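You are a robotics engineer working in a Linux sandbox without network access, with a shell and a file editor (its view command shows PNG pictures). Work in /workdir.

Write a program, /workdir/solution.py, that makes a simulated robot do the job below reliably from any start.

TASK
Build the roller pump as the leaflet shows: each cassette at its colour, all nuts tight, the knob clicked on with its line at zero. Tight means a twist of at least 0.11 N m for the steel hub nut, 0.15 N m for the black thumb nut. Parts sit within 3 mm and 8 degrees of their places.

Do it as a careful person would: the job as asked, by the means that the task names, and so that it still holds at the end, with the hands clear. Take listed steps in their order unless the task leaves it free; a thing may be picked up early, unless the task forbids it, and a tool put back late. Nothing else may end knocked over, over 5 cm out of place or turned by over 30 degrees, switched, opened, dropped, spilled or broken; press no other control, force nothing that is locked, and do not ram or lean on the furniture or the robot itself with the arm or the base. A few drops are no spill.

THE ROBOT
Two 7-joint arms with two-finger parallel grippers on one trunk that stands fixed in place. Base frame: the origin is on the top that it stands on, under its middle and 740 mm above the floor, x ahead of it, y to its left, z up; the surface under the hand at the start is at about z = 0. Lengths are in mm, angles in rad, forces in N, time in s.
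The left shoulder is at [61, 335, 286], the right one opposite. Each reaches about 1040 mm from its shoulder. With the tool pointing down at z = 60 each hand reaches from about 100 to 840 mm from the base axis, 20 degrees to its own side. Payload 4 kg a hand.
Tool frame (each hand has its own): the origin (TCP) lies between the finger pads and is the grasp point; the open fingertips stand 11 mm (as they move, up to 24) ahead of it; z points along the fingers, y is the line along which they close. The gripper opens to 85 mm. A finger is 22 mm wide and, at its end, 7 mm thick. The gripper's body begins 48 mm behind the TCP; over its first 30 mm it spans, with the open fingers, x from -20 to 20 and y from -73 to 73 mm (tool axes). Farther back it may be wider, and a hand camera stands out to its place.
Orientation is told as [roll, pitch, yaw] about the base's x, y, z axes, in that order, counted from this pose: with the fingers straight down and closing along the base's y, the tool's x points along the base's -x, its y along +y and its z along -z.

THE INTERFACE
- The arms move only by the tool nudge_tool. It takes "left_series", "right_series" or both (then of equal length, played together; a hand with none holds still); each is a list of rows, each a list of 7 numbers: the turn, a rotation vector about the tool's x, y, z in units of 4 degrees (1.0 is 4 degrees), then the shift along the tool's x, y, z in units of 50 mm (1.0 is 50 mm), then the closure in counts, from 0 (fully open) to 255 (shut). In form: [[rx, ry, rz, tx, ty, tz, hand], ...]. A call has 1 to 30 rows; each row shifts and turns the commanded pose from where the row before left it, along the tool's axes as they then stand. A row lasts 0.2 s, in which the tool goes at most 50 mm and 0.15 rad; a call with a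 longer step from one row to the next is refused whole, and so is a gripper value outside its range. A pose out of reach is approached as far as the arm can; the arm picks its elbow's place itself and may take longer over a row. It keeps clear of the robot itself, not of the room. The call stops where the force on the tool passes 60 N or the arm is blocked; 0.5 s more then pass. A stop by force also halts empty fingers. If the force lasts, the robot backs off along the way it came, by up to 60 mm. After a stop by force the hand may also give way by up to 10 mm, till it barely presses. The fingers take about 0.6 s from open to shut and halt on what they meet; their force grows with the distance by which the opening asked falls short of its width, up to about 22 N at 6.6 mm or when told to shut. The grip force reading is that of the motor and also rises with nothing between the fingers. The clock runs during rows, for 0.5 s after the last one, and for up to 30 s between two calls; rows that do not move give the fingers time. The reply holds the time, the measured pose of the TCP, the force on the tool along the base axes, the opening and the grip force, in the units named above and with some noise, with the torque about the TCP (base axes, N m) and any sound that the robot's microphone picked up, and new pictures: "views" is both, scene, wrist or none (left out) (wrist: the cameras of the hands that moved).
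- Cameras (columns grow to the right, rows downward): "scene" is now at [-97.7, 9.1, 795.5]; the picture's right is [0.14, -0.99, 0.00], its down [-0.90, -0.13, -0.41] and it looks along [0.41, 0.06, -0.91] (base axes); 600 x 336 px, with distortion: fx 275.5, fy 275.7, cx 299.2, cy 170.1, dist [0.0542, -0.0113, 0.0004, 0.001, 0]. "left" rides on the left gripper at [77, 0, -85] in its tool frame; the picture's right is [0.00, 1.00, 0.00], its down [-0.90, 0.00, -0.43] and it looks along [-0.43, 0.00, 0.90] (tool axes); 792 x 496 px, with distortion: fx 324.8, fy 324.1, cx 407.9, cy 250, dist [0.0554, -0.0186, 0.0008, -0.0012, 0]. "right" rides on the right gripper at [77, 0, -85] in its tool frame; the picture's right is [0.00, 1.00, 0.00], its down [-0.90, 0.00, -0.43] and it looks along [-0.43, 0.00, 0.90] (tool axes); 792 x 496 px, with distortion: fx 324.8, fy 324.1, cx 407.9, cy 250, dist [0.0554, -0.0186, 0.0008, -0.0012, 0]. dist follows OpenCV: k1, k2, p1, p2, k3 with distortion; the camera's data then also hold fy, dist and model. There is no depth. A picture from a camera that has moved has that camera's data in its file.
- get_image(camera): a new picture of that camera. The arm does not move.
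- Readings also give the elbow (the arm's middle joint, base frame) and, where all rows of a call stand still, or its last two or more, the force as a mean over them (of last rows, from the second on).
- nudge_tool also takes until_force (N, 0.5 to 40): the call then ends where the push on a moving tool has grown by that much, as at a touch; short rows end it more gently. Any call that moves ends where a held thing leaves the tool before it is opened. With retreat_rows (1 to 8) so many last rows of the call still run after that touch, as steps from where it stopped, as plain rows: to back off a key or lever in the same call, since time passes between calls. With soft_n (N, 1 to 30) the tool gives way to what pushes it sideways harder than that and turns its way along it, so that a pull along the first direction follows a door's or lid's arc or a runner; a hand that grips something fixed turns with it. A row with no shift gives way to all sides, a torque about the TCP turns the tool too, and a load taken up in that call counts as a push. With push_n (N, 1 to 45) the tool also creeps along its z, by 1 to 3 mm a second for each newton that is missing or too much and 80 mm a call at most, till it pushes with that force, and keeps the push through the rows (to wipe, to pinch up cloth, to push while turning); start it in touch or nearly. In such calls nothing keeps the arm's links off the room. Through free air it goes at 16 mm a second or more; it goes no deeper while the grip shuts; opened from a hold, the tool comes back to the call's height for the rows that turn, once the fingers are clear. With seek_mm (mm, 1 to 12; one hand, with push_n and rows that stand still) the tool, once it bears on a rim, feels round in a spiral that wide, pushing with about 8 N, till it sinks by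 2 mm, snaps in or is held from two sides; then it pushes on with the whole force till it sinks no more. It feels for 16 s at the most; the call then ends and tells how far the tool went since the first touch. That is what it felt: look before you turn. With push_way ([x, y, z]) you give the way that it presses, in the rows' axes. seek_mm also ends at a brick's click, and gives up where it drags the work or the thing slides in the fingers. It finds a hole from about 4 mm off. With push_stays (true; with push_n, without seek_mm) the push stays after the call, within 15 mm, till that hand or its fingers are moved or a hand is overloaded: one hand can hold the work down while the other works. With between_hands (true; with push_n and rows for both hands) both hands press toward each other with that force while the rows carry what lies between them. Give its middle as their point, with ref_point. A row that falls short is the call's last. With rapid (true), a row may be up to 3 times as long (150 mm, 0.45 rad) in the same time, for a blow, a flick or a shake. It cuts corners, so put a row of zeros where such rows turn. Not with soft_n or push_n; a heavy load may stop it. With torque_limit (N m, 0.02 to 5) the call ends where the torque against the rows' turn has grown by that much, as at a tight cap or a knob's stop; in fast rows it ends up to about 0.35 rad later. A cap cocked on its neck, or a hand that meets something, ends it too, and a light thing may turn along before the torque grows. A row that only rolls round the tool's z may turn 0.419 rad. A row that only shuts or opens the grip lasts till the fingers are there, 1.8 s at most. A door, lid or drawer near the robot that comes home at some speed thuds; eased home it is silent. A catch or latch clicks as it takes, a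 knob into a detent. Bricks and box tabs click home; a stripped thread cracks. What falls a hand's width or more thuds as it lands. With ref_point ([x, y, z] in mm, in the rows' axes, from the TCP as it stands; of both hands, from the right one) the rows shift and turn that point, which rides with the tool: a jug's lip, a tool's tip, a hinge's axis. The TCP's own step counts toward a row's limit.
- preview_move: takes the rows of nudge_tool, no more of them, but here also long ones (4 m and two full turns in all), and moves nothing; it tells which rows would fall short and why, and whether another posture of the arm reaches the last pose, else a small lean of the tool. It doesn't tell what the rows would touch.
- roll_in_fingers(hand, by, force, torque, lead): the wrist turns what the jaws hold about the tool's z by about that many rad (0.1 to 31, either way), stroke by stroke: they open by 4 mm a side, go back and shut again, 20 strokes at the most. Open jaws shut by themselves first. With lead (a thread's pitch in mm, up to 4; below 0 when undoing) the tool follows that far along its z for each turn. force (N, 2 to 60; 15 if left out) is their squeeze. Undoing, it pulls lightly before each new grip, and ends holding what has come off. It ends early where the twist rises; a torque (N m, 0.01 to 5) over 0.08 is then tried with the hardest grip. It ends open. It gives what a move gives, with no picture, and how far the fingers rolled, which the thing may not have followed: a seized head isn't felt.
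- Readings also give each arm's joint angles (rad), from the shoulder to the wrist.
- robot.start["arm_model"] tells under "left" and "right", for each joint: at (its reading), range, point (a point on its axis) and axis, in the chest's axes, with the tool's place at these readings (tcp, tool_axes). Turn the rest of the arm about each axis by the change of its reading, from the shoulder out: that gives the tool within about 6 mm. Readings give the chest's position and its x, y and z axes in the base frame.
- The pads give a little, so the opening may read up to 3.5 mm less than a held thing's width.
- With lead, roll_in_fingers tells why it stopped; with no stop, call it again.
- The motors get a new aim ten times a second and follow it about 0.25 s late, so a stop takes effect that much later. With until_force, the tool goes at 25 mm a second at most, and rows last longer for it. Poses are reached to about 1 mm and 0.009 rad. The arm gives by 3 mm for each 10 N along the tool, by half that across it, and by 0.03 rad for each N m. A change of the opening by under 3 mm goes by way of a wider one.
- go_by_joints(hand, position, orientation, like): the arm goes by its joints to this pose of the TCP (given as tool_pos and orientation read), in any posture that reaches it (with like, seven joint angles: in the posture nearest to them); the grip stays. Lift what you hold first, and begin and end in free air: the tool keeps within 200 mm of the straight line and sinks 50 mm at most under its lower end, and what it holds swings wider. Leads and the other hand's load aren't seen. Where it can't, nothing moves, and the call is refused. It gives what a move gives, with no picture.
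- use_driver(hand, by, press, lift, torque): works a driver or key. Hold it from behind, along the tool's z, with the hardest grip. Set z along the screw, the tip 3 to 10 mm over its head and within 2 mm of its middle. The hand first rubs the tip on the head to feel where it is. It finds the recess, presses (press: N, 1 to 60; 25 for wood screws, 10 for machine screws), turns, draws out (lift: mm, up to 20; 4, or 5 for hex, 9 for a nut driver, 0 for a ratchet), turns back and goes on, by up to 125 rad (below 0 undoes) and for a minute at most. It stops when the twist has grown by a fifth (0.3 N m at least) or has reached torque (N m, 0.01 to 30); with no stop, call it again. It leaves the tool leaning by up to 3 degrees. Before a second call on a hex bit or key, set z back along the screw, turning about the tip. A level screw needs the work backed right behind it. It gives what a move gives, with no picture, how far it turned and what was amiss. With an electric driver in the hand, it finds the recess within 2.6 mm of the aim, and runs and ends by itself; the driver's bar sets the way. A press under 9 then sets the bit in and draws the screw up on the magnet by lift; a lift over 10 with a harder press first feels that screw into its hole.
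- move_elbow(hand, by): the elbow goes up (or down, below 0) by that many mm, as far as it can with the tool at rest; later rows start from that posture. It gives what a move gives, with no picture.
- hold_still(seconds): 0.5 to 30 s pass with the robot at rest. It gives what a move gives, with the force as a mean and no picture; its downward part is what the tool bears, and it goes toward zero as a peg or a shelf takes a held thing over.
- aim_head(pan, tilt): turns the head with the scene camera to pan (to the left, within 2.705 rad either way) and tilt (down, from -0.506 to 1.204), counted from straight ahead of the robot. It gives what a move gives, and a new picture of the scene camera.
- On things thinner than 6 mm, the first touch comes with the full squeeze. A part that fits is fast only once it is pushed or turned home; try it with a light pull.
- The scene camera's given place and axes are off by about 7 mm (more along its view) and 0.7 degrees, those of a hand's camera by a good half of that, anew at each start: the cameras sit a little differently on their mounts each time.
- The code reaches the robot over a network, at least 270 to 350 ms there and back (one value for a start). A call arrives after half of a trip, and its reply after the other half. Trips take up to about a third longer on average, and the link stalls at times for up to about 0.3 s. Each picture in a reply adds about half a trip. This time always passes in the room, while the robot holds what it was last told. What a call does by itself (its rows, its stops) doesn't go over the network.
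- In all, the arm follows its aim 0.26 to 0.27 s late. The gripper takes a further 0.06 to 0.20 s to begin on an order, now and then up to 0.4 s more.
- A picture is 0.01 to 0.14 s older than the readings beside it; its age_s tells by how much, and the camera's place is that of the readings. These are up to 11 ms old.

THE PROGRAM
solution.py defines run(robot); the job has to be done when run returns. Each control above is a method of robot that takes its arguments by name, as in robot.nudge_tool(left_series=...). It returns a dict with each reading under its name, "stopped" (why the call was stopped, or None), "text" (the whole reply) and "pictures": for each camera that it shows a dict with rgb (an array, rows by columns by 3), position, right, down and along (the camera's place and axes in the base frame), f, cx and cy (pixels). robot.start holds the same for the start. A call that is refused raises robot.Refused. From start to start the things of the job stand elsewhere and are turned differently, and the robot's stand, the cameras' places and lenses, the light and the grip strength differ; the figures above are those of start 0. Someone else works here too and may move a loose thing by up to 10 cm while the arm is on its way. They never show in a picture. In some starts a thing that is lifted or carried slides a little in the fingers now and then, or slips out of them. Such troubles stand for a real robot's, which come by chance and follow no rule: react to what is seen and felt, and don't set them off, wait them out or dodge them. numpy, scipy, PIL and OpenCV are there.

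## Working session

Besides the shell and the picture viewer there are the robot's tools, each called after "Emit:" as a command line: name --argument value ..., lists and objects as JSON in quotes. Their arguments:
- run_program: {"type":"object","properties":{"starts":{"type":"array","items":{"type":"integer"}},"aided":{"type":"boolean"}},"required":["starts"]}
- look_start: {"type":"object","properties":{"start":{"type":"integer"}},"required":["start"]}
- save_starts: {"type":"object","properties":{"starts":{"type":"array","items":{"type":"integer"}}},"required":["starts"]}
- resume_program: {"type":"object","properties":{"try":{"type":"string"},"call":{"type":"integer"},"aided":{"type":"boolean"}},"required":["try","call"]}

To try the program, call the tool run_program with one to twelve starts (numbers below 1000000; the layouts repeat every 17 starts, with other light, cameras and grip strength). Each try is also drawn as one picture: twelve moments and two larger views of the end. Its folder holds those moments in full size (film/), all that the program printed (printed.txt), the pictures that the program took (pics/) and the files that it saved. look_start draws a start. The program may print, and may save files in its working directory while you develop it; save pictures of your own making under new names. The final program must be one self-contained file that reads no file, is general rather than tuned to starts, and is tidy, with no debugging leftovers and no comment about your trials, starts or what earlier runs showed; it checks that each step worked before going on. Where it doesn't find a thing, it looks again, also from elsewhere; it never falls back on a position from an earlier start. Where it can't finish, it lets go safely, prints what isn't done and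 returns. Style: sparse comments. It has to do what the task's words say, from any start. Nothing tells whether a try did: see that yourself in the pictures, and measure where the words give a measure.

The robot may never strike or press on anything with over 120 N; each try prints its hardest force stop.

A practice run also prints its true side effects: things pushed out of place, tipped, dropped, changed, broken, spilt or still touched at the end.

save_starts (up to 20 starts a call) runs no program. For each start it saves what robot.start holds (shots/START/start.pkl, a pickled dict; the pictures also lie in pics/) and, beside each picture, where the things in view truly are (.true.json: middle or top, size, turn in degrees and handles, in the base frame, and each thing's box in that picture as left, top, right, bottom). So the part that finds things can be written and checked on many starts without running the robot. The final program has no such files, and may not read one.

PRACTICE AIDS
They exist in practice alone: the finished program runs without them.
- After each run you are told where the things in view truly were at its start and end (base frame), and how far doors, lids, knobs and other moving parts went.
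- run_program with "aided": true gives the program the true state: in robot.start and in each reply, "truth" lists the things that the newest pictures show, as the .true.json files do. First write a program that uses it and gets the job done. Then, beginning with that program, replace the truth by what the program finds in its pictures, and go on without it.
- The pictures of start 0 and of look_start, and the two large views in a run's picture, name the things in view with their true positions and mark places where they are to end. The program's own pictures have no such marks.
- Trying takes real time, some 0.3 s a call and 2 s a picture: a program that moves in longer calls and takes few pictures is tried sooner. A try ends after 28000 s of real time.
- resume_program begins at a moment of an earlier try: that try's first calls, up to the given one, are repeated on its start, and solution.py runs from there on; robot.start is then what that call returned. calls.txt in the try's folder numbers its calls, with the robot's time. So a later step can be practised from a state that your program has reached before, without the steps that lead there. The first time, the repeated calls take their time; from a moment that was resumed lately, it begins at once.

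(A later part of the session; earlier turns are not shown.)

Emit:
run_program --starts '[103,104,105,106,108,109,110,111,112,114,115,116]' --aided true

```text
start 103: the program ran to its end; ended at 829 s after 433 calls; force stops 0; side effects: none; picture: runs/010_start103/film.png
truly, at the start (base frame, mm): pump rotor middle [153.0, 151.0, 16.0], turned -70.0 degrees; pump roller middle [167.0, 65.0, 9.0], turned 126.0 degrees; pump roller middle [89.0, 234.0, 9.0], turned -67.0 degrees; pump roller middle [339.0, 161.0, 9.0], turned 99.0 degrees; pump roller middle [367.0, 197.0, 9.0], turned -90.0 degrees; rotor plate middle [259.0, 88.0, 7.0], turned 123.0 degrees; blue hose cassette middle [199.0, -208.0, 18.0], turned 160.0 degrees; orange hose cassette middle [-10.0, -206.0, 18.0], turned -35.0 degrees; pump guard middle [301.0, -234.0, 16.0], turned -83.0 degrees; steel hub nut middle [345.0, 73.0, 7.0], turned -25.0 degrees; black thumb nut middle [226.0, -330.0, 7.0], turned 168.0 degrees; black thumb nut middle [384.0, -436.0, 7.0], turned -100.0 degrees; speed knob middle [393.0, 336.0, 9.0], turned -11.0 degrees; leaflet middle [535.0, -101.0, 133.0], turned -103.0 degrees; pump drive middle [273.0, -50.0, 54.0], turned -90.0 degrees; guard rest middle [301.0, -234.0, 7.0], turned -83.0 degrees
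truly, at the end (base frame, mm): pump rotor middle [290.0, -51.0, 77.0], turned -89.0 degrees; pump roller middle [311.0, -50.0, 79.0], turned -159.0 degrees; rotor plate middle [290.0, -50.0, 96.0], turned 180.0 degrees; blue hose cassette middle [290.0, -13.0, 78.0], turned 89.0 degrees; orange hose cassette middle [290.0, -87.0, 78.0], turned -90.0 degrees; pump guard middle [290.0, -51.0, 99.0], turned -90.0 degrees; steel hub nut middle [290.0, -50.0, 115.0], turned -116.0 degrees; black thumb nut middle [290.0, -104.0, 114.0], turned -142.0 degrees; black thumb nut middle [290.0, 4.0, 114.0], turned 12.0 degrees; speed knob middle [224.0, -98.0, 70.0], turned -90.0 degrees; leaflet middle [535.0, -101.0, 133.0], turned -103.0 degrees
78 move_elbow> right hand out of reach, approached as far as the arm can: row 1
[380 722] in hand [-0.55  0.04  0.75] [0.   0.05 0.  ] 0.95
   <382 nudge_tool> stopped in row 8 (right hand): the force on the tool changed by as much as was asked; the commanded pose now lies on the row's line, as far along as the tool got
[382 726] set down [ 350.   -350.19    0.  ] [ 0.1   0.49 -0.39] [-0.4  0.3 -0.2]
[385 729] plan thumb nut [ 350.34 -349.67    0.  ] right 14.78 191.10
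[387 732] sight [ 0.84 -0.56  0.  ] -0.00 0.65 0.86
[389 735] close [-0.22 -0.05  0.  ] 0.00 0.73
[394 741] shut 25.50 [ 1.05  0.63 -0.88] [ 0.08 -0.12 -0.28]
[394 741] held [ 0.93 -0.11 26.01] [-0.43  0.04  0.62] 0.89
[397 747] in hand [-0.33  0.06  0.39] [ 0.   -0.39  0.  ] 0.99
[397 747] drive [-0.03  0.08  0.  ] -0.05 1.00
[402 753] in hand [-0.47  0.05  0.52] [ 0.   -0.51  0.  ] 0.97
   <403 nudge_tool> stopped in row 4 (right hand): the force on the tool changed by as much as was asked; the commanded pose now lies on the row's line, as far along as the tool got
[403 754] felt [-0.02 -0.03  4.69] [0.2 0.9 0.3]
[404 758] started [0.48 1.67 4.59] [-1.   2.3  2.1]
   <407 roll_in_fingers> fingers rolled: 3.997 | strokes: 3
[407 782] rolled [ 0.33 -0.09 31.1 ] 4.22 [ 0.02 -0.21 -0.24] 37.60
[409 784] seated [1.34 1.82 0.  ] -0.00 0.58
[409 784] CHECKPOINT seat 11
[411 790] plan knob [392.47 335.62   0.  ] left 14.55 107.03
[413 793] sight [ 0.66 -0.21  0.  ] 4.69 0.70 0.91
[415 796] close [0.18 0.1  0.  ] 0.38 0.90
[419 802] shut 26.00 [ 0.1  -0.62  1.15] [-0.07 -0.11 -0.03]
[419 802] held [ 0.18  0.17 28.91] [ 0.61 -0.   -0.28] 0.96
[422 809] in hand [ 0.18 -0.02 -0.03] [0.02 0.59 0.61] 0.90
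[422 809] drive [ 0.19 -0.19  0.  ] -0.02 0.99
[425 813] in hand [ 0.22 -0.   -0.07] [0.02 0.56 0.45] 0.95
   <426 nudge_tool> stopped in row 4 (left hand): the force on the tool changed by as much as was asked; the commanded pose now lies on the row's line, as far along as the tool got
[426 815] felt [ 1.11 -0.77 10.59] [-0.4  0.3  0.1]
[427 817] pushed {} [ 0.41 -0.67  9.99] [-1.22  2.71  8.05]
   <428 nudge_tool> the left tool went since the first touch: [-0.6, 0.6, -10.0] | heard: snap | stopped in row 2 (left hand): it sank and bears again, or is held from two sides; the commanded pose is now the measured one
[428 820] pushed {'seek_mm': 3} [-0.19  0.03 -0.11] [-2.17  1.75  5.19]
[431 824] knob True  snap
[432 825] seated [-0.23 -0.34  0.  ] 0.99 0.69
[432 825] CHECKPOINT seat 12
cpu 74.456042791

start 104: the program ran to its end; ended at 870 s after 424 calls; force stops 0; side effects: none; picture: runs/010_start104/film.png
truly, at the start (base frame, mm): pump rotor middle [409.0, 125.0, 16.0], turned 89.0 degrees; pump roller middle [356.0, 9.0, 9.0], turned 78.0 degrees; pump roller middle [340.0, 82.0, 9.0], turned -146.0 degrees; pump roller middle [216.0, 79.0, 9.0], turned -40.0 degrees; pump roller middle [384.0, 47.0, 9.0], turned -45.0 degrees; rotor plate middle [254.0, -351.0, 7.0], turned -171.0 degrees; blue hose cassette middle [159.0, -313.0, 18.0], turned 1.0 degrees; pump guard middle [382.0, -367.0, 16.0], turned -94.0 degrees; steel hub nut middle [376.0, -59.0, 7.0], turned 43.0 degrees; black thumb nut middle [285.0, -464.0, 7.0], turned -19.0 degrees; black thumb nut middle [353.0, -515.0, 7.0], turned -114.0 degrees; speed knob middle [483.0, 127.0, 9.0], turned -88.0 degrees; leaflet middle [573.0, -330.0, 133.0], turned -76.0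 degrees; pump drive middle [323.0, -200.0, 54.0], turned -90.0 degrees; guard rest middle [382.0, -367.0, 7.0], turned -94.0 degrees
truly, at the end (base frame, mm): pump rotor middle [340.0, -200.0, 77.0], turned 4.0 degrees; pump roller middle [361.0, -198.0, 79.0], turned 25.0 degrees; rotor plate middle [340.0, -199.0, 96.0], turned -176.0 degrees; blue hose cassette middle [340.0, -162.0, 78.0], turned 90.0 degrees; orange hose cassette middle [341.0, -236.0, 78.0], turned -90.0 degrees; pump guard middle [341.0, -200.0, 99.0], turned 90.0 degrees; steel hub nut middle [340.0, -200.0, 115.0], turned 48.0 degrees; black thumb nut middle [340.0, -254.0, 114.0], turned 79.0 degrees; black thumb nut middle [340.0, -146.0, 114.0], turned -17.0 degrees; speed knob middle [274.0, -248.0, 70.0], turned -90.0 degrees; leaflet middle [573.0, -330.0, 133.0], turned -76.0 degrees; guard rest middle [382.0, -367.0, 7.0], turned -94.0 degrees; pump drive middle [323.0, -200.0, 54.0], turned -90.0 degrees
17] [ 0.03 -0.05 -0.04]
[352 712] held [ 0.32  0.01 26.71] [-0.54 -0.02  0.61] 0.98
[355 719] in hand [-0.2   0.07  0.28] [ 0.   -0.19  0.  ] 0.97
[355 719] drive [0.04 0.15 0.  ] 0.02 1.00
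[359 724] in hand [-0.1   0.09  0.17] [ 0.   -0.31  0.  ] 0.95
   <360 nudge_tool> stopped in row 5 (right hand): the force on the tool changed by as much as was asked; the commanded pose now lies on the row's line, as far along as the tool got
[360 726] felt [-0.25 -0.04  4.89] [-0.6  0.6  0.6]
[361 729] started [0.35 0.86 4.49] [ 0.3 -2.8  2. ]
   <366 roll_in_fingers> fingers rolled: 3.997 | strokes: 3
[366 756] rolled [ 0.18  0.47 29.9 ] 3.02 [ 0.11  0.07 -0.22] 37.30
[368 758] seated [1.03 2.3  0.  ] -0.00 0.57
[368 758] CHECKPOINT seat 10
[369 758] plan thumb nut [ 285.46 -463.69    0.  ] right 12.76 179.29
[371 764] sight [-0.35 -0.11  0.  ] -0.00 0.65 0.84
[373 766] close [ 0.17 -0.18  0.  ] 0.00 0.71
[378 773] shut 24.60 [ 0.88  0.17 -0.38] [-0.11  0.14  0.12]
[378 773] held [ 0.7   0.07 26.51] [-0.74 -0.02  0.85] 0.97
[381 779] in hand [-0.88  0.04 -1.36] [ 0.   -0.52  0.  ] 0.96
[381 779] drive [0.23 0.05 0.  ] -0.02 1.00
[388 787] in hand [ 0.18 -0.01 -0.18] [0.   0.15 0.  ] 0.97
   <389 nudge_tool> stopped in row 5 (right hand): the force on the tool changed by as much as was asked; the commanded pose now lies on the row's line, as far along as the tool got
[389 789] felt [-0.41 -0.13  5.25] [-0.7 -0.8 -0.2]
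[390 792] started [-0.11  0.37  4.85] [-1.3 -2.6  3.3]
   <395 roll_in_fingers> fingers rolled: 3.997 | strokes: 3
[395 818] rolled [ 0.06  0.22 31.3 ] 4.42 [-0.21  0.05 -0.01] 37.30
[397 821] seated [0.95 2.05 0.  ] -0.00 0.58
[397 821] CHECKPOINT seat 11
[399 826] plan knob [483.52 127.02   0.  ] left 13.83 148.72
[401 831] sight [-0.39 -0.27  0.  ] -4.58 0.69 0.96
[403 834] close [ 0.19 -0.17  0.  ] 1.47 0.90
[407 839] shut 26.40 [-0.    0.31  0.15] [-0.23  0.13 -0.27]
[407 839] held [ 0.4   0.04 27.91] [ 0.05 -0.07  0.21] 0.93
[410 847] in hand [ 0.16 -0.02 -0.03] [0.01 0.53 0.39] 0.91
[410 847] drive [-0.34  0.03  0.  ] 0.08 0.99
[417 856] in hand [ 0.13 -0.02 -0.02] [0.01 0.39 0.37] 0.92
   <419 nudge_tool> heard: snap | stopped in row 6 (left hand): the force on the tool changed by as much as was asked; the commanded pose now lies on the row's line, as far along as the tool got
[419 860] felt [ 0.37 -0.14  0.19] [ 0.3  0.9 -1.2]
[422 864] knob True  snap
[423 865] seated [ 0.13 -0.28  0.  ] 0.08 0.69
[423 865] CHECKPOINT seat 12
cpu 78.410935693

start 105: the program ran to its end; ended at 1835 s after 616 calls; force stops 0; side effects: none; picture: runs/010_start105/film.png
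truly, at the start (base frame, mm): pump rotor middle [369.0, 409.0, 16.0], turned 10.0 degrees; pump roller middle [281.0, 181.0, 9.0], turned -63.0 degrees; pump roller middle [197.0, 294.0, 9.0], turned -71.0 degrees; pump roller middle [217.0, 252.0, 9.0], turned -94.0 degrees; pump roller middle [216.0, 149.0, 9.0], turned -58.0 degrees; rotor plate middle [125.0, 209.0, 7.0], turned 121.0 degrees; blue hose cassette middle [80.0, -125.0, 18.0], turned -137.0 degrees; orange hose cassette middle [196.0, -350.0, 18.0], turned 16.0 degrees; pump guard middle [299.0, -250.0, 16.0], turned -103.0 degrees; steel hub nut middle [384.0, 198.0, 7.0], turned -107.0 degrees; black thumb nut middle [280.0, -356.0, 7.0], turned 165.0 degrees; black thumb nut middle [484.0, -373.0, 7.0], turned -156.0 degrees; speed knob middle [395.0, 253.0, 9.0], turned -18.0 degrees; pump drive middle [323.0, 0.0, 54.0], turned -90.0 degrees; leaflet middle [599.0, -48.0, 133.0], turned -105.0 degrees; guard rest middle [299.0, -250.0, 7.0], turned -103.0 degrees
truly, at the end (base frame, mm): pump rotor middle [340.0, 0.0, 77.0], turned -88.0 degrees; pump roller middle [361.0, 1.0, 79.0], turned -33.0 degrees; pump roller middle [319.0, -1.0, 79.0], turned -54.0 degrees; pump roller middle [202.0, 125.0, 7.0], turned 42.0 degrees; pump roller middle [339.0, 21.0, 79.0], turned -42.0 degrees; rotor plate middle [125.0, 209.0, 7.0], turned 121.0 degrees; blue hose cassette middle [80.0, -125.0, 18.0], turned -137.0 degrees; orange hose cassette middle [196.0, -350.0, 18.0], turned 16.0 degrees; pump guard middle [299.0, -250.0, 16.0], turned -103.0 degrees; steel hub nut middle [384.0, 198.0, 7.0], turned -107.0 degrees; black thumb nut middle [280.0, -356.0, 7.0], turned 165.0 degrees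; black thumb nut middle [484.0, -373.0, 7.0], turned -156.0 degrees; speed knob middle [395.0, 253.0, 9.0], turned -18.0 degrees; leaflet middle [599.0, -48.0, 133.0], turned -105.0 degrees
t roller [-71.79  18.7    0.  ] -0.00 -0.00 0.00
[614 1830]   spot roller [-72.88 -23.38   0.  ] -0.00 0.06 0.77
[614 1830]   spot roller [-57.56  48.42   0.  ] -0.00 0.01 0.99
[614 1830]   spot roller [ 615.5 -268.3    0. ] 0.00 0.17 0.00
[614 1830]   spot roller [ 598.22 -274.65    0.  ] -0.00 0.04 0.93
[614 1830]   spot roller [ 540.   -258.71    0.  ] -0.00 0.03 0.91
[614 1830]   spot roller [-57.8  402.06   0.  ] 0.00 0.04 0.93
[614 1830]   spot roller [ 519.97 -253.19    0.  ] -0.00 0.02 0.91
[614 1830]   spot roller [-54.42 546.36   0.  ] 0.00 0.07 0.92
[614 1830]   spot roller [-73.8   32.85   0.  ] -0.00 0.02 0.98
[614 1830]   spot roller [ 557.49 -263.51    0.  ] 0.00 0.05 0.91
[614 1830]   spot roller [-54.43 495.25   0.  ] -0.00 0.20 0.91
[614 1830]   spot roller [-63.64  73.8    0.  ] -0.00 0.03 0.97
Trouble: no roller is in sight
[614 1830]   at left [307.3 503.1 317. ] [ 0. -0.] 85.20 [-0.1   0.18 -0.3 ]
Traceback (most recent call last):
  File "solution.py", line 1517, in run
    experiment(robot)
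    ~~~~~~~~~~^^^^^^^
  File "solution.py", line 1541, in experiment
    job.build()
    ~~~~~~~~~^^
  File "solution.py", line 1070, in build
    self.persist(lambda: self.mount(step))
    ~~~~~~~~~~~~^^^^^^^^^^^^^^^^^^^^^^^^^^
  File "solution.py", line 1076, in persist
    return action()
  File "solution.py", line 1070, in <lambda>
    self.persist(lambda: self.mount(step))
                         ~~~~~~~~~~^^^^^^
  File "solution.py", line 1397, in mount
    arm, seat = self.fetch(step)
                ~~~~~~~~~~^^^^^^
  File "solution.py", line 1291, in fetch
    raise Trouble(f'no {next(iter(seats)).name} is in sight')
<run_path>.Trouble: no roller is in sight
Traceback (most recent call last):
  File "solution.py", line 1517, in run
    experiment(robot)
    ~~~~~~~~~~^^^^^^^
  File "solution.py", line 1541, in experiment
    job.build()
    ~~~~~~~~~^^
  File "solution.py", line 1070, in build
    self.persist(lambda: self.mount(step))
    ~~~~~~~~~~~~^^^^^^^^^^^^^^^^^^^^^^^^^^
  File "solution.py", line 1076, in persist
    return action()
  File "solution.py", line 1070, in <lambda>
    self.persist(lambda: self.mount(step))
                         ~~~~~~~~~~^^^^^^
  File "solution.py", line 1397, in mount
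    arm, seat = self.fetch(step)
                ~~~~~~~~~~^^^^^^
  File "solution.py", line 1291, in fetch
    raise Trouble(f'no {next(iter(seats)).name} is in sight')
<run_path>.Trouble: no roller is in sight

cpu 396.469756372

start 106: the program ran to its end; ended at 809 s after 404 calls; force stops 0; side effects: none; picture: runs/010_start106/film.png
truly, at the start (base frame, mm): pump rotor middle [392.0, 178.0, 16.0], turned 116.0 degrees; pump roller middle [307.0, 83.0, 9.0], turned 121.0 degrees; pump roller middle [129.0, 172.0, 9.0], turned -19.0 degrees; pump roller middle [318.0, 4.0, 9.0], turned 40.0 degrees; rotor plate middle [128.0, -104.0, 7.0], turned 115.0 degrees; blue hose cassette middle [105.0, -220.0, 18.0], turned -70.0 degrees; orange hose cassette middle [188.0, -351.0, 18.0], turned 78.0 degrees; pump guard middle [341.0, -343.0, 16.0], turned -99.0 degrees; steel hub nut middle [232.0, 4.0, 7.0], turned -96.0 degrees; black thumb nut middle [219.0, -426.0, 7.0], turned -65.0 degrees; black thumb nut middle [488.0, -382.0, 7.0], turned -120.0 degrees; speed knob middle [328.0, 264.0, 9.0], turned 11.0 degrees; leaflet middle [536.0, -110.0, 133.0], turned -101.0 degrees; pump drive middle [273.0, -150.0, 54.0], turned -90.0 degrees; guard rest middle [341.0, -343.0, 7.0], turned -99.0 degrees
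truly, at the end (base frame, mm): pump rotor middle [290.0, -150.0, 77.0], turned 1.0 degrees; pump roller middle [311.0, -150.0, 79.0], turned -60.0 degrees; pump roller middle [269.0, -151.0, 79.0], turned 161.0 degrees; rotor plate middle [290.0, -150.0, 96.0], turned 90.0 degrees; blue hose cassette middle [291.0, -113.0, 78.0], turned 90.0 degrees; orange hose cassette middle [291.0, -188.0, 78.0], turned -90.0 degrees; pump guard middle [291.0, -150.0, 99.0], turned -90.0 degrees; steel hub nut middle [290.0, -150.0, 115.0], turned -33.0 degrees; black thumb nut middle [290.0, -204.0, 114.0], turned 26.0 degrees; black thumb nut middle [290.0, -96.0, 114.0], turned 50.0 degrees; speed knob middle [224.0, -198.0, 70.0], turned -91.0 degrees; leaflet middle [536.0, -110.0, 133.0], turned -101.0 degrees; guard rest middle [341.0, -343.0, 7.0], turned -99.0 degrees
.91
[339 678] close [ 0.01 -0.05  0.  ] -0.00 0.82
[344 685] shut 24.50 [-0.16  0.13  0.19] [0.01 0.07 0.02]
[344 685] held [ 5.22  0.05 29.74] [-0.85 -0.04  1.05] 0.97
[348 691] in hand [-0.22  0.01  0.31] [ 0.   -0.09  0.  ] 0.99
   <350 nudge_tool> stopped in row 9 (right hand): the force on the tool changed by as much as was asked; the commanded pose now lies on the row's line, as far along as the tool got
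[350 695] set down [ 300.   -475.13    0.  ] [ 0.37 -0.89  0.12] [-0.2  0.2  1. ]
[353 697] plan thumb nut [ 300.34 -476.01    0.  ] right 14.83 178.63
[355 701] sight [0.72 0.11 0.  ] -0.00 0.60 0.85
[357 704] close [-0.27  0.12  0.  ] -0.00 0.75
[362 710] shut 24.90 [ 0.39 -0.12  0.12] [ 0.1  -0.52 -0.17]
[362 710] held [-0.03  0.02 27.  ] [-0.27 -0.01  0.39] 0.88
[365 716] in hand [ 0.17 -0.02 -0.16] [ 0.   -0.46  0.  ] 0.94
[365 716] drive [0.43 0.01 0.  ] -0.05 1.00
[372 723] in hand [ 0.35 -0.03 -0.38] [ 0.   -0.41  0.  ] 0.92
   <373 nudge_tool> stopped in row 6 (right hand): the force on the tool changed by as much as was asked; the commanded pose now lies on the row's line, as far along as the tool got
[373 726] felt [-0.35 -0.4   4.4 ] [ 0.4  0.3 -3.8]
[374 729] started [-0.15 -0.1   4.1 ] [-0.7  0.   4. ]
   <376 roll_in_fingers> fingers rolled: 3.997 | strokes: 3
[376 753] rolled [-0.12 -0.79 29.3 ] 2.42 [-0.13  0.02 -0.15] 37.60
[378 755] seated [0.98 1.84 0.  ] -0.00 0.52
[378 755] CHECKPOINT seat 11
[380 761] plan knob [327.54 263.81   0.  ] left 14.84 232.53
[382 767] sight [0.02 0.45 0.  ] 0.44 0.60 0.90
[384 770] close [-0.1   0.06  0.  ] 2.50 0.84
[387 774] shut 25.10 [ 0.37 -0.56 -0.06] [ 0.33  0.49 -0.1 ]
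[387 774] held [ 0.58 -0.   27.71] [ 0.07 -0.03  0.37] 0.95
[390 782] in hand [ 0.03  0.01 -0.08] [ 0.02 -0.08  1.04] 0.98
[390 782] drive [ 0.16 -0.3   0.  ] -0.09 0.99
[393 786] in hand [-0.1   0.01 -0.07] [ 0.02 -0.34  1.18] 0.97
   <395 nudge_tool> stopped in row 7 (left hand): the force on the tool changed by as much as was asked; the commanded pose now lies on the row's line, as far along as the tool got
[395 790] felt [-0.13  0.1   0.99] [ 1.1 -0.7  0.9]
   <401 nudge_tool> heard: snap | stopped in row 14 (left hand): the force on the tool changed by as much as was asked; the commanded pose now lies on the row's line, as far along as the tool got
[401 800] pressed [-0.85 -1.99 -0.29] [1.  1.  0.8]  snap
[402 802] knob True  snap
[403 803] seated [ 0.45 -0.18  0.  ] -1.46 0.59
[403 803] CHECKPOINT seat 12
cpu 71.924950012

start 108: the program ran to its end; ended at 820 s after 398 calls; force stops 0; side effects: none; picture: runs/010_start108/film.png
truly, at the start (base frame, mm): pump rotor middle [300.0, 285.0, 16.0], turned -77.0 degrees; pump roller middle [103.0, -128.0, 9.0], turned 139.0 degrees; pump roller middle [121.0, 128.0, 9.0], turned 72.0 degrees; pump roller middle [319.0, 60.0, 9.0], turned -11.0 degrees; pump roller middle [264.0, 73.0, 9.0], turned -42.0 degrees; rotor plate middle [191.0, 0.0, 7.0], turned -137.0 degrees; blue hose cassette middle [174.0, -332.0, 18.0], turned -120.0 degrees; orange hose cassette middle [-7.0, -449.0, 18.0], turned 27.0 degrees; pump guard middle [315.0, -323.0, 16.0], turned -71.0 degrees; steel hub nut middle [402.0, 117.0, 7.0], turned 15.0 degrees; black thumb nut middle [239.0, -511.0, 7.0], turned 41.0 degrees; black thumb nut middle [293.0, -453.0, 7.0], turned 0.0 degrees; speed knob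 middle [430.0, 212.0, 9.0], turned 178.0 degrees; leaflet middle [505.0, -212.0, 133.0], turned -92.0 degrees; pump drive middle [273.0, -150.0, 54.0], turned -90.0 degrees; guard rest middle [315.0, -323.0, 7.0], turned -71.0 degrees
truly, at the end (base frame, mm): pump rotor middle [290.0, -151.0, 77.0], turned 180.0 degrees; pump roller middle [310.0, -151.0, 79.0], turned 2.0 degrees; rotor plate middle [290.0, -151.0, 96.0], turned -180.0 degrees; blue hose cassette middle [290.0, -113.0, 78.0], turned 89.0 degrees; orange hose cassette middle [289.0, -188.0, 78.0], turned -90.0 degrees; pump guard middle [290.0, -150.0, 99.0], turned 90.0 degrees; steel hub nut middle [290.0, -150.0, 115.0], turned 19.0 degrees; black thumb nut middle [290.0, -204.0, 114.0], turned 141.0 degrees; black thumb nut middle [290.0, -96.0, 114.0], turned 112.0 degrees; speed knob middle [224.0, -198.0, 70.0], turned -89.0 degrees; leaflet middle [505.0, -212.0, 133.0], turned -92.0 degrees; guard rest middle [315.0, -323.0, 7.0], turned -71.0 degrees
329 670] in hand [-0.14  0.03 -0.24] [ 0.   -0.42  0.  ] 1.00
[329 670] drive [-0.25  0.04  0.  ] 0.04 0.99
[336 678] in hand [-0.04  0.02 -0.36] [ 0.   -0.37  0.  ] 1.00
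   <337 nudge_tool> stopped in row 4 (right hand): the force on the tool changed by as much as was asked; the commanded pose now lies on the row's line, as far along as the tool got
[337 680] felt [ 0.2  -0.05  5.3 ] [-0.5  0.   0.2]
[338 683] started [ 0.7  -1.55  4.7 ] [-0.7 -1.   3.7]
   <341 roll_in_fingers> fingers rolled: 3.997 | strokes: 3
[341 706] rolled [ 0.24  0.32 30.8 ] 3.92 [ 0.11 -0.03 -0.22] 37.40
[343 708] seated [0.09 2.22 0.  ] -0.00 0.56
[343 708] CHECKPOINT seat 10
[344 708] plan thumb nut [ 239.57 -511.34    0.  ] right 9.13 179.71
[347 716] sight [-0.28  0.21  0.  ] -0.00 0.62 0.84
[349 719] close [0.12 0.02 0.  ] -0.00 0.79
[354 725] shut 25.00 [ 0.36 -1.07 -0.08] [0.27 0.08 0.55]
[354 725] held [ 0.21 -0.05 26.8 ] [-0.41  0.02  0.52] 0.93
[357 732] in hand [-0.11 -0.03 -0.06] [ 0.   -0.42  0.  ] 0.97
[357 732] drive [-0.04 -0.15  0.  ] -0.06 1.00
[364 739] in hand [-0.03 -0.   -0.17] [ 0.   -0.43  0.  ] 0.98
   <365 nudge_tool> stopped in row 5 (right hand): the force on the tool changed by as much as was asked; the commanded pose now lies on the row's line, as far along as the tool got
[365 741] felt [-0.14 -0.02  4.9 ] [ 0.4 -0.1 -3.1]
[366 745] started [0.16 0.38 4.6 ] [-1.4 -0.3  3.1]
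   <368 roll_in_fingers> fingers rolled: 3.997 | strokes: 3
[368 767] rolled [ 0.1   0.06 29.3 ] 2.42 [-0.01  0.03 -0.16] 37.50
[370 769] seated [0.7  1.89 0.  ] -0.00 0.54
[370 769] CHECKPOINT seat 11
[372 775] plan knob [429.96 211.72   0.  ] left 14.26 238.37
[374 780] sight [-0.16  0.57  0.  ] 0.51 0.62 0.91
[376 783] close [0.15 0.07 0.  ] -2.15 0.81
[381 790] shut 25.40 [-0.22 -0.21 -0.96] [ 0.03  0.04 -0.05]
[381 790] held [-0.18  0.06 26.8 ] [-0.13 -0.06  0.33] 0.92
[384 797] in hand [-0.34  0.06 -1.49] [ 0.01 -0.45  0.41] 0.90
[384 797] drive [-0.2  -0.35  0.  ] -0.18 1.00
[391 805] in hand [ 0.07  0.   -0.06] [ 0.   -0.    0.08] 0.93
   <392 nudge_tool> stopped in row 5 (left hand): the force on the tool changed by as much as was asked; the commanded pose now lies on the row's line, as far along as the tool got
[392 807] felt [ 0.27 -0.1   9.08] [-0.8  0.1  0.9]
   <393 nudge_tool> heard: snap
[393 810] pushed {} [-0.03  0.1  -0.32] [-2.4   4.    5.92]
[396 814] knob True  snap
[397 815] seated [ 0.27 -0.08  0.  ] 1.69 0.70
[397 815] CHECKPOINT seat 12
cpu 68.140169089

start 109: the program ran to its end; ended at 1007 s after 483 calls; force stops 0; side effects: none; picture: runs/010_start109/film.png
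truly, at the start (base frame, mm): pump rotor middle [132.0, 158.0, 16.0], turned -25.0 degrees; pump roller middle [69.0, 164.0, 9.0], turned -78.0 degrees; pump roller middle [106.0, 249.0, 9.0], turned -46.0 degrees; pump roller middle [273.0, 230.0, 9.0], turned 14.0 degrees; pump roller middle [274.0, 155.0, 9.0], turned 99.0 degrees; rotor plate middle [386.0, 319.0, 7.0], turned 21.0 degrees; blue hose cassette middle [267.0, -207.0, 18.0], turned 22.0 degrees; orange hose cassette middle [92.0, -210.0, 18.0], turned -24.0 degrees; pump guard middle [405.0, -212.0, 16.0], turned -93.0 degrees; steel hub nut middle [265.0, 115.0, 7.0], turned 119.0 degrees; black thumb nut middle [296.0, -304.0, 7.0], turned 94.0 degrees; black thumb nut middle [486.0, -271.0, 7.0], turned 121.0 degrees; speed knob middle [317.0, 353.0, 9.0], turned 94.0 degrees; pump drive middle [323.0, 0.0, 54.0], turned -90.0 degrees; leaflet middle [547.0, 103.0, 133.0], turned -91.0 degrees; guard rest middle [405.0, -212.0, 7.0], turned -93.0 degrees
truly, at the end (base frame, mm): pump rotor middle [342.0, -1.0, 77.0], turned 3.0 degrees; pump roller middle [321.0, -2.0, 79.0], turned -60.0 degrees; pump roller middle [363.0, 1.0, 79.0], turned -168.0 degrees; rotor plate middle [342.0, -1.0, 96.0], turned 3.0 degrees; blue hose cassette middle [342.0, 36.0, 78.0], turned 90.0 degrees; orange hose cassette middle [341.0, -38.0, 78.0], turned -90.0 degrees; pump guard middle [342.0, -1.0, 99.0], turned -90.0 degrees; steel hub nut middle [342.0, 0.0, 115.0], turned -180.0 degrees; black thumb nut middle [342.0, -54.0, 114.0], turned 140.0 degrees; black thumb nut middle [342.0, 54.0, 114.0], turned -160.0 degrees; speed knob middle [276.0, -48.0, 70.0], turned -90.0 degrees; leaflet middle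 [547.0, 103.0, 133.0], turned -91.0 degrees; guard rest middle [405.0, -212.0, 7.0], turned -93.0 degrees
2  0.48] 0.89
[417 848] in hand [-0.12 -0.02  0.2 ] [0.  0.2 0. ] 0.93
[417 848] drive [ 0.29 -0.17  0.  ] 0.02 0.99
[420 851] in hand [-0.37 -0.02  0.43] [0.   0.06 0.  ] 0.95
   <421 nudge_tool> stopped in row 5 (right hand): the force on the tool changed by as much as was asked; the commanded pose now lies on the row's line, as far along as the tool got
[421 854] felt [0.78 0.35 4.5 ] [ 0.  -0.3 -0.2]
[422 857] started [0.78 0.35 4.1 ] [-1.1  0.6  3.3]
   <426 roll_in_fingers> fingers rolled: 3.997 | strokes: 3
[426 882] rolled [ 0.5   0.06 30.3 ] 3.42 [0.06 0.16 0.04] 37.30
[428 884] seated [0.32 2.57 0.  ] -0.00 0.58
[428 884] CHECKPOINT seat 10
[430 889] plan thumb nut [ 296.01 -304.13    0.  ] left 12.28 185.39
[432 896] sight [-0.34  0.23  0.  ] -0.00 0.66 0.74
[434 899] close [ 0.15 -0.1   0.  ] 0.00 0.83
[438 905] shut 24.50 [-0.43 -0.35  1.22] [-0.15  0.32  0.1 ]
[438 905] held [-0.77 -0.13 28.1 ] [-0.11 -0.03  0.27] 1.00
[441 911] in hand [ 0.02 -0.01 -0.01] [0.   0.06 0.  ] 0.97
[441 911] drive [0.41 0.42 0.  ] -0.28 1.00
[448 919] in hand [-0.22  0.02  0.2 ] [ 0.   -0.24  0.  ] 0.96
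   <449 nudge_tool> stopped in row 4 (left hand): the force on the tool changed by as much as was asked; the commanded pose now lies on the row's line, as far along as the tool got
[449 921] felt [ 1.01 -0.15  5.9 ] [ 2.3  0.4 -0.6]
[450 925] started [1.01 0.15 5.6 ] [8.1 2.2 3.5]
   <454 roll_in_fingers> fingers rolled: 3.997 | strokes: 3
[454 949] rolled [ 1.44 -0.85 31.6 ] 4.72 [0.25 0.03 0.01] 37.40
[456 952] seated [ 3.04 -1.84  0.  ] -0.00 0.62
[456 952] CHECKPOINT seat 11
[457 952] plan knob [316.18 353.1    0.  ] left 10.14 185.44
[459 961] sight [ 0.11 -0.16  0.  ] -356.21 0.62 0.98
[461 964] close [ 0.13 -0.03  0.  ] -0.30 0.76
[465 970] shut 25.80 [ 0.04 -0.7   0.95] [ 0.21 -0.42  0.16]
[465 970] held [-0.39 -0.13 28.71] [0.17 0.   0.28] 0.91
   <468 move_elbow> left hand out of reach, approached as far as the arm can: row 1
[469 982] in hand [ 0.05  0.   -0.09] [0.01 0.08 0.95] 0.94
[469 982] drive [ 0.81 -0.77  0.  ] -0.01 0.81
[476 990] in hand [ 0.29 -0.01 -0.55] [ 0.01 -0.04  0.85] 0.96
   <478 nudge_tool> heard: snap | stopped in row 7 (left hand): the force on the tool changed by as much as was asked; the commanded pose now lies on the row's line, as far along as the tool got
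[478 994] felt [ 0.55  0.02 -0.31] [ 3.1 -1.2 -1.5]
[481 999] knob True  snap
[482 1000] seated [ 0.43 -0.22  0.  ] 1.05 0.56
[482 1000] CHECKPOINT seat 12
cpu 71.627917592

start 110: the program ran to its end; ended at 818 s after 390 calls; force stops 0; side effects: none; picture: runs/010_start110/film.png
truly, at the start (base frame, mm): pump rotor middle [130.0, -54.0, 16.0], turned 62.0 degrees; pump roller middle [92.0, 136.0, 9.0], turned 163.0 degrees; pump roller middle [124.0, 263.0, 9.0], turned 15.0 degrees; pump roller middle [264.0, 79.0, 9.0], turned -117.0 degrees; pump roller middle [286.0, 183.0, 9.0], turned -120.0 degrees; rotor plate middle [382.0, 277.0, 7.0], turned 119.0 degrees; blue hose cassette middle [205.0, -203.0, 18.0], turned 83.0 degrees; orange hose cassette middle [85.0, -213.0, 18.0], turned 72.0 degrees; pump guard middle [312.0, -240.0, 16.0], turned -85.0 degrees; steel hub nut middle [221.0, 135.0, 7.0], turned 155.0 degrees; black thumb nut middle [247.0, -318.0, 7.0], turned -20.0 degrees; black thumb nut middle [340.0, -380.0, 7.0], turned 175.0 degrees; speed knob middle [305.0, 237.0, 9.0], turned 178.0 degrees; leaflet middle [520.0, -77.0, 133.0], turned -73.0 degrees; pump drive middle [273.0, -50.0, 54.0], turned -90.0 degrees; guard rest middle [312.0, -240.0, 7.0], turned -85.0 degrees
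truly, at the end (base frame, mm): pump rotor middle [290.0, -50.0, 77.0], turned -175.0 degrees; pump roller middle [270.0, -52.0, 79.0], turned 78.0 degrees; pump roller middle [311.0, -48.0, 79.0], turned -85.0 degrees; rotor plate middle [290.0, -50.0, 96.0], turned 97.0 degrees; blue hose cassette middle [290.0, -13.0, 78.0], turned 91.0 degrees; orange hose cassette middle [291.0, -86.0, 78.0], turned -90.0 degrees; pump guard middle [290.0, -50.0, 99.0], turned -90.0 degrees; steel hub nut middle [290.0, -50.0, 115.0], turned 172.0 degrees; black thumb nut middle [291.0, -104.0, 114.0], turned 29.0 degrees; black thumb nut middle [290.0, 4.0, 114.0], turned -71.0 degrees; speed knob middle [224.0, -98.0, 70.0], turned -90.0 degrees; leaflet middle [520.0, -77.0, 133.0], turned -73.0 degrees
7
[331 669] in hand [-0.19  0.03  0.14] [ 0.  -0.5  0. ] 0.96
[331 669] drive [-0.04  0.    0.  ] 0.07 1.00
[336 674] in hand [-0.16  0.02  0.09] [ 0.   -0.48  0.  ] 0.94
   <337 nudge_tool> stopped in row 4 (right hand): the force on the tool changed by as much as was asked; the commanded pose now lies on the row's line, as far along as the tool got
[337 676] felt [-0.11 -0.28  5.3 ] [-1.1  0.8  1.2]
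[338 680] started [-0.01 -0.28  5.  ] [-0.2 -0.7  2.8]
   <341 roll_in_fingers> fingers rolled: 3.997 | strokes: 3
[341 704] rolled [-0.05  0.41 31.4 ] 4.52 [ 0.24 -0.02 -0.02] 37.20
[343 706] seated [-0.19  2.24  0.  ] -0.00 0.56
[343 706] CHECKPOINT seat 10
[345 711] plan thumb nut [ 247.05 -318.48    0.  ] left 12.36 181.08
[347 718] sight [-0.24 -0.23  0.  ] -0.00 0.64 0.78
[349 721] close [-0.1   0.01  0.  ] 0.00 0.82
[354 728] shut 24.90 [0.15 0.55 0.52] [ 0.17 -0.17  0.09]
[354 728] held [ 0.05  0.15 27.4 ] [-0.09  0.    0.24] 0.95
[357 734] in hand [-0.19 -0.03  0.24] [0.   0.01 0.  ] 0.94
[357 734] drive [ 0.21 -0.06  0.  ] 0.18 0.99
[360 737] in hand [-0.28 -0.    0.27] [ 0.   -0.15  0.  ] 0.95
   <361 nudge_tool> stopped in row 4 (left hand): the force on the tool changed by as much as was asked; the commanded pose now lies on the row's line, as far along as the tool got
[361 739] felt [-0.06  0.13  5.7 ] [ 0.  -1.2 -0.2]
[362 742] started [-0.06  0.13  5.4 ] [-1.   0.   4.1]
   <364 roll_in_fingers> fingers rolled: 3.997 | strokes: 3
[364 764] rolled [ 0.5  -0.03 32.  ] 5.12 [ 0.04 -0.02  0.03] 37.50
[366 767] seated [ 1.99 -0.6   0.  ] -0.00 0.64
[366 767] CHECKPOINT seat 11
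[369 775] plan knob [305.15 236.83   0.  ] right 12.96 156.99
[371 782] sight [ 0.19 -0.01  0.  ] -0.95 0.69 0.85
[373 785] close [ 0.17 -0.28  0.  ] -0.07 0.92
[377 791] shut 26.00 [ 0.65 -0.   -0.35] [0.1  0.06 0.22]
[377 791] held [ 0.65 -0.   27.4 ] [0.37 0.01 0.13] 0.91
[380 798] in hand [-0.05  0.01  0.09] [0.01 0.24 0.55] 0.94
[380 798] drive [-0.18  0.06  0.  ] 0.26 0.97
[383 802] in hand [-0.17  0.03 -0.01] [ 0.01 -0.16  0.64] 0.97
   <384 nudge_tool> stopped in row 4 (right hand): the force on the tool changed by as much as was asked; the commanded pose now lies on the row's line, as far along as the tool got
[384 804] felt [0.54 0.66 9.5 ] [-0.7  0.6 -0.6]
   <385 nudge_tool> heard: snap
[385 806] pushed {} [ 0.64  0.06 -0.2 ] [-0.76 -0.77  5.43]
[388 811] knob True  snap
[389 812] seated [ 0.26 -0.05  0.  ] -0.54 0.57
[389 812] CHECKPOINT seat 12
cpu 66.348421715

start 111: the program ran to its end; ended at 858 s after 413 calls; force stops 0; side effects: none; picture: runs/010_start111/film.png
truly, at the start (base frame, mm): pump rotor middle [298.0, -20.0, 16.0], turned -31.0 degrees; pump roller middle [233.0, -32.0, 9.0], turned -10.0 degrees; pump roller middle [183.0, 117.0, 9.0], turned -163.0 degrees; pump roller middle [281.0, 96.0, 9.0], turned 139.0 degrees; pump roller middle [278.0, 175.0, 9.0], turned 62.0 degrees; rotor plate middle [133.0, 3.0, 7.0], turned 83.0 degrees; blue hose cassette middle [275.0, -377.0, 18.0], turned 136.0 degrees; pump guard middle [374.0, -403.0, 16.0], turned -93.0 degrees; steel hub nut middle [380.0, 46.0, 7.0], turned -106.0 degrees; black thumb nut middle [321.0, -529.0, 7.0], turned -145.0 degrees; black thumb nut middle [474.0, -485.0, 7.0], turned 153.0 degrees; speed knob middle [433.0, 168.0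, 9.0], turned -108.0 degrees; leaflet middle [564.0, -190.0, 133.0], turned -77.0 degrees; pump drive middle [323.0, -200.0, 54.0], turned -90.0 degrees; guard rest middle [374.0, -403.0, 7.0], turned -93.0 degrees
truly, at the end (base frame, mm): pump rotor middle [340.0, -200.0, 77.0], turned -4.0 degrees; pump roller middle [361.0, -202.0, 79.0], turned -74.0 degrees; rotor plate middle [340.0, -201.0, 96.0], turned -4.0 degrees; blue hose cassette middle [340.0, -163.0, 78.0], turned 90.0 degrees; orange hose cassette middle [340.0, -237.0, 78.0], turned -90.0 degrees; pump guard middle [340.0, -200.0, 99.0], turned 90.0 degrees; steel hub nut middle [340.0, -200.0, 115.0], turned -71.0 degrees; black thumb nut middle [340.0, -146.0, 114.0], turned -35.0 degrees; black thumb nut middle [340.0, -254.0, 114.0], turned -129.0 degrees; speed knob middle [274.0, -248.0, 70.0], turned -89.0 degrees; leaflet middle [564.0, -190.0, 133.0], turned -77.0 degrees; guard rest middle [374.0, -403.0, 7.0], turned -93.0 degrees; pump drive middle [323.0, -200.0, 54.0], turned -90.0 degrees
 [ 0.17 -0.14  0.01]
[349 708] held [-0.53  0.08 26.7 ] [-0.44 -0.04  0.52] 0.95
[352 715] in hand [-0.46  0.04  0.15] [ 0.   -0.87  0.  ] 0.92
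[352 715] drive [-0.18 -0.28  0.  ] 0.01 1.00
[358 722] in hand [-0.36  0.06  0.05] [ 0.   -0.76  0.  ] 0.93
   <359 nudge_tool> stopped in row 5 (right hand): the force on the tool changed by as much as was asked; the commanded pose now lies on the row's line, as far along as the tool got
[359 724] felt [ 0.11 -0.16  4.9 ] [-0.1 -0.3 -0.1]
[360 727] started [ 0.01 -0.46  4.6 ] [-2.   1.8  4.1]
   <365 roll_in_fingers> fingers rolled: 3.997 | strokes: 3
[365 754] rolled [ 0.46  1.13 30.9 ] 4.02 [ 0.08  0.12 -0.21] 37.20
[367 756] seated [1.36 2.59 0.  ] -0.00 0.58
[367 756] CHECKPOINT seat 10
[368 756] plan thumb nut [ 474.18 -485.11    0.  ] right 13.99 174.46
[370 762] sight [ 0.2  -0.02  0.  ] -0.00 0.68 0.87
[372 765] close [-0.19  0.03  0.  ] 0.00 0.78
[375 769] shut 24.10 [0.32 0.44 0.52] [-0.14 -0.13  0.17]
[375 769] held [ 0.16  0.11 27.41] [-0.5  -0.05  0.58] 0.96
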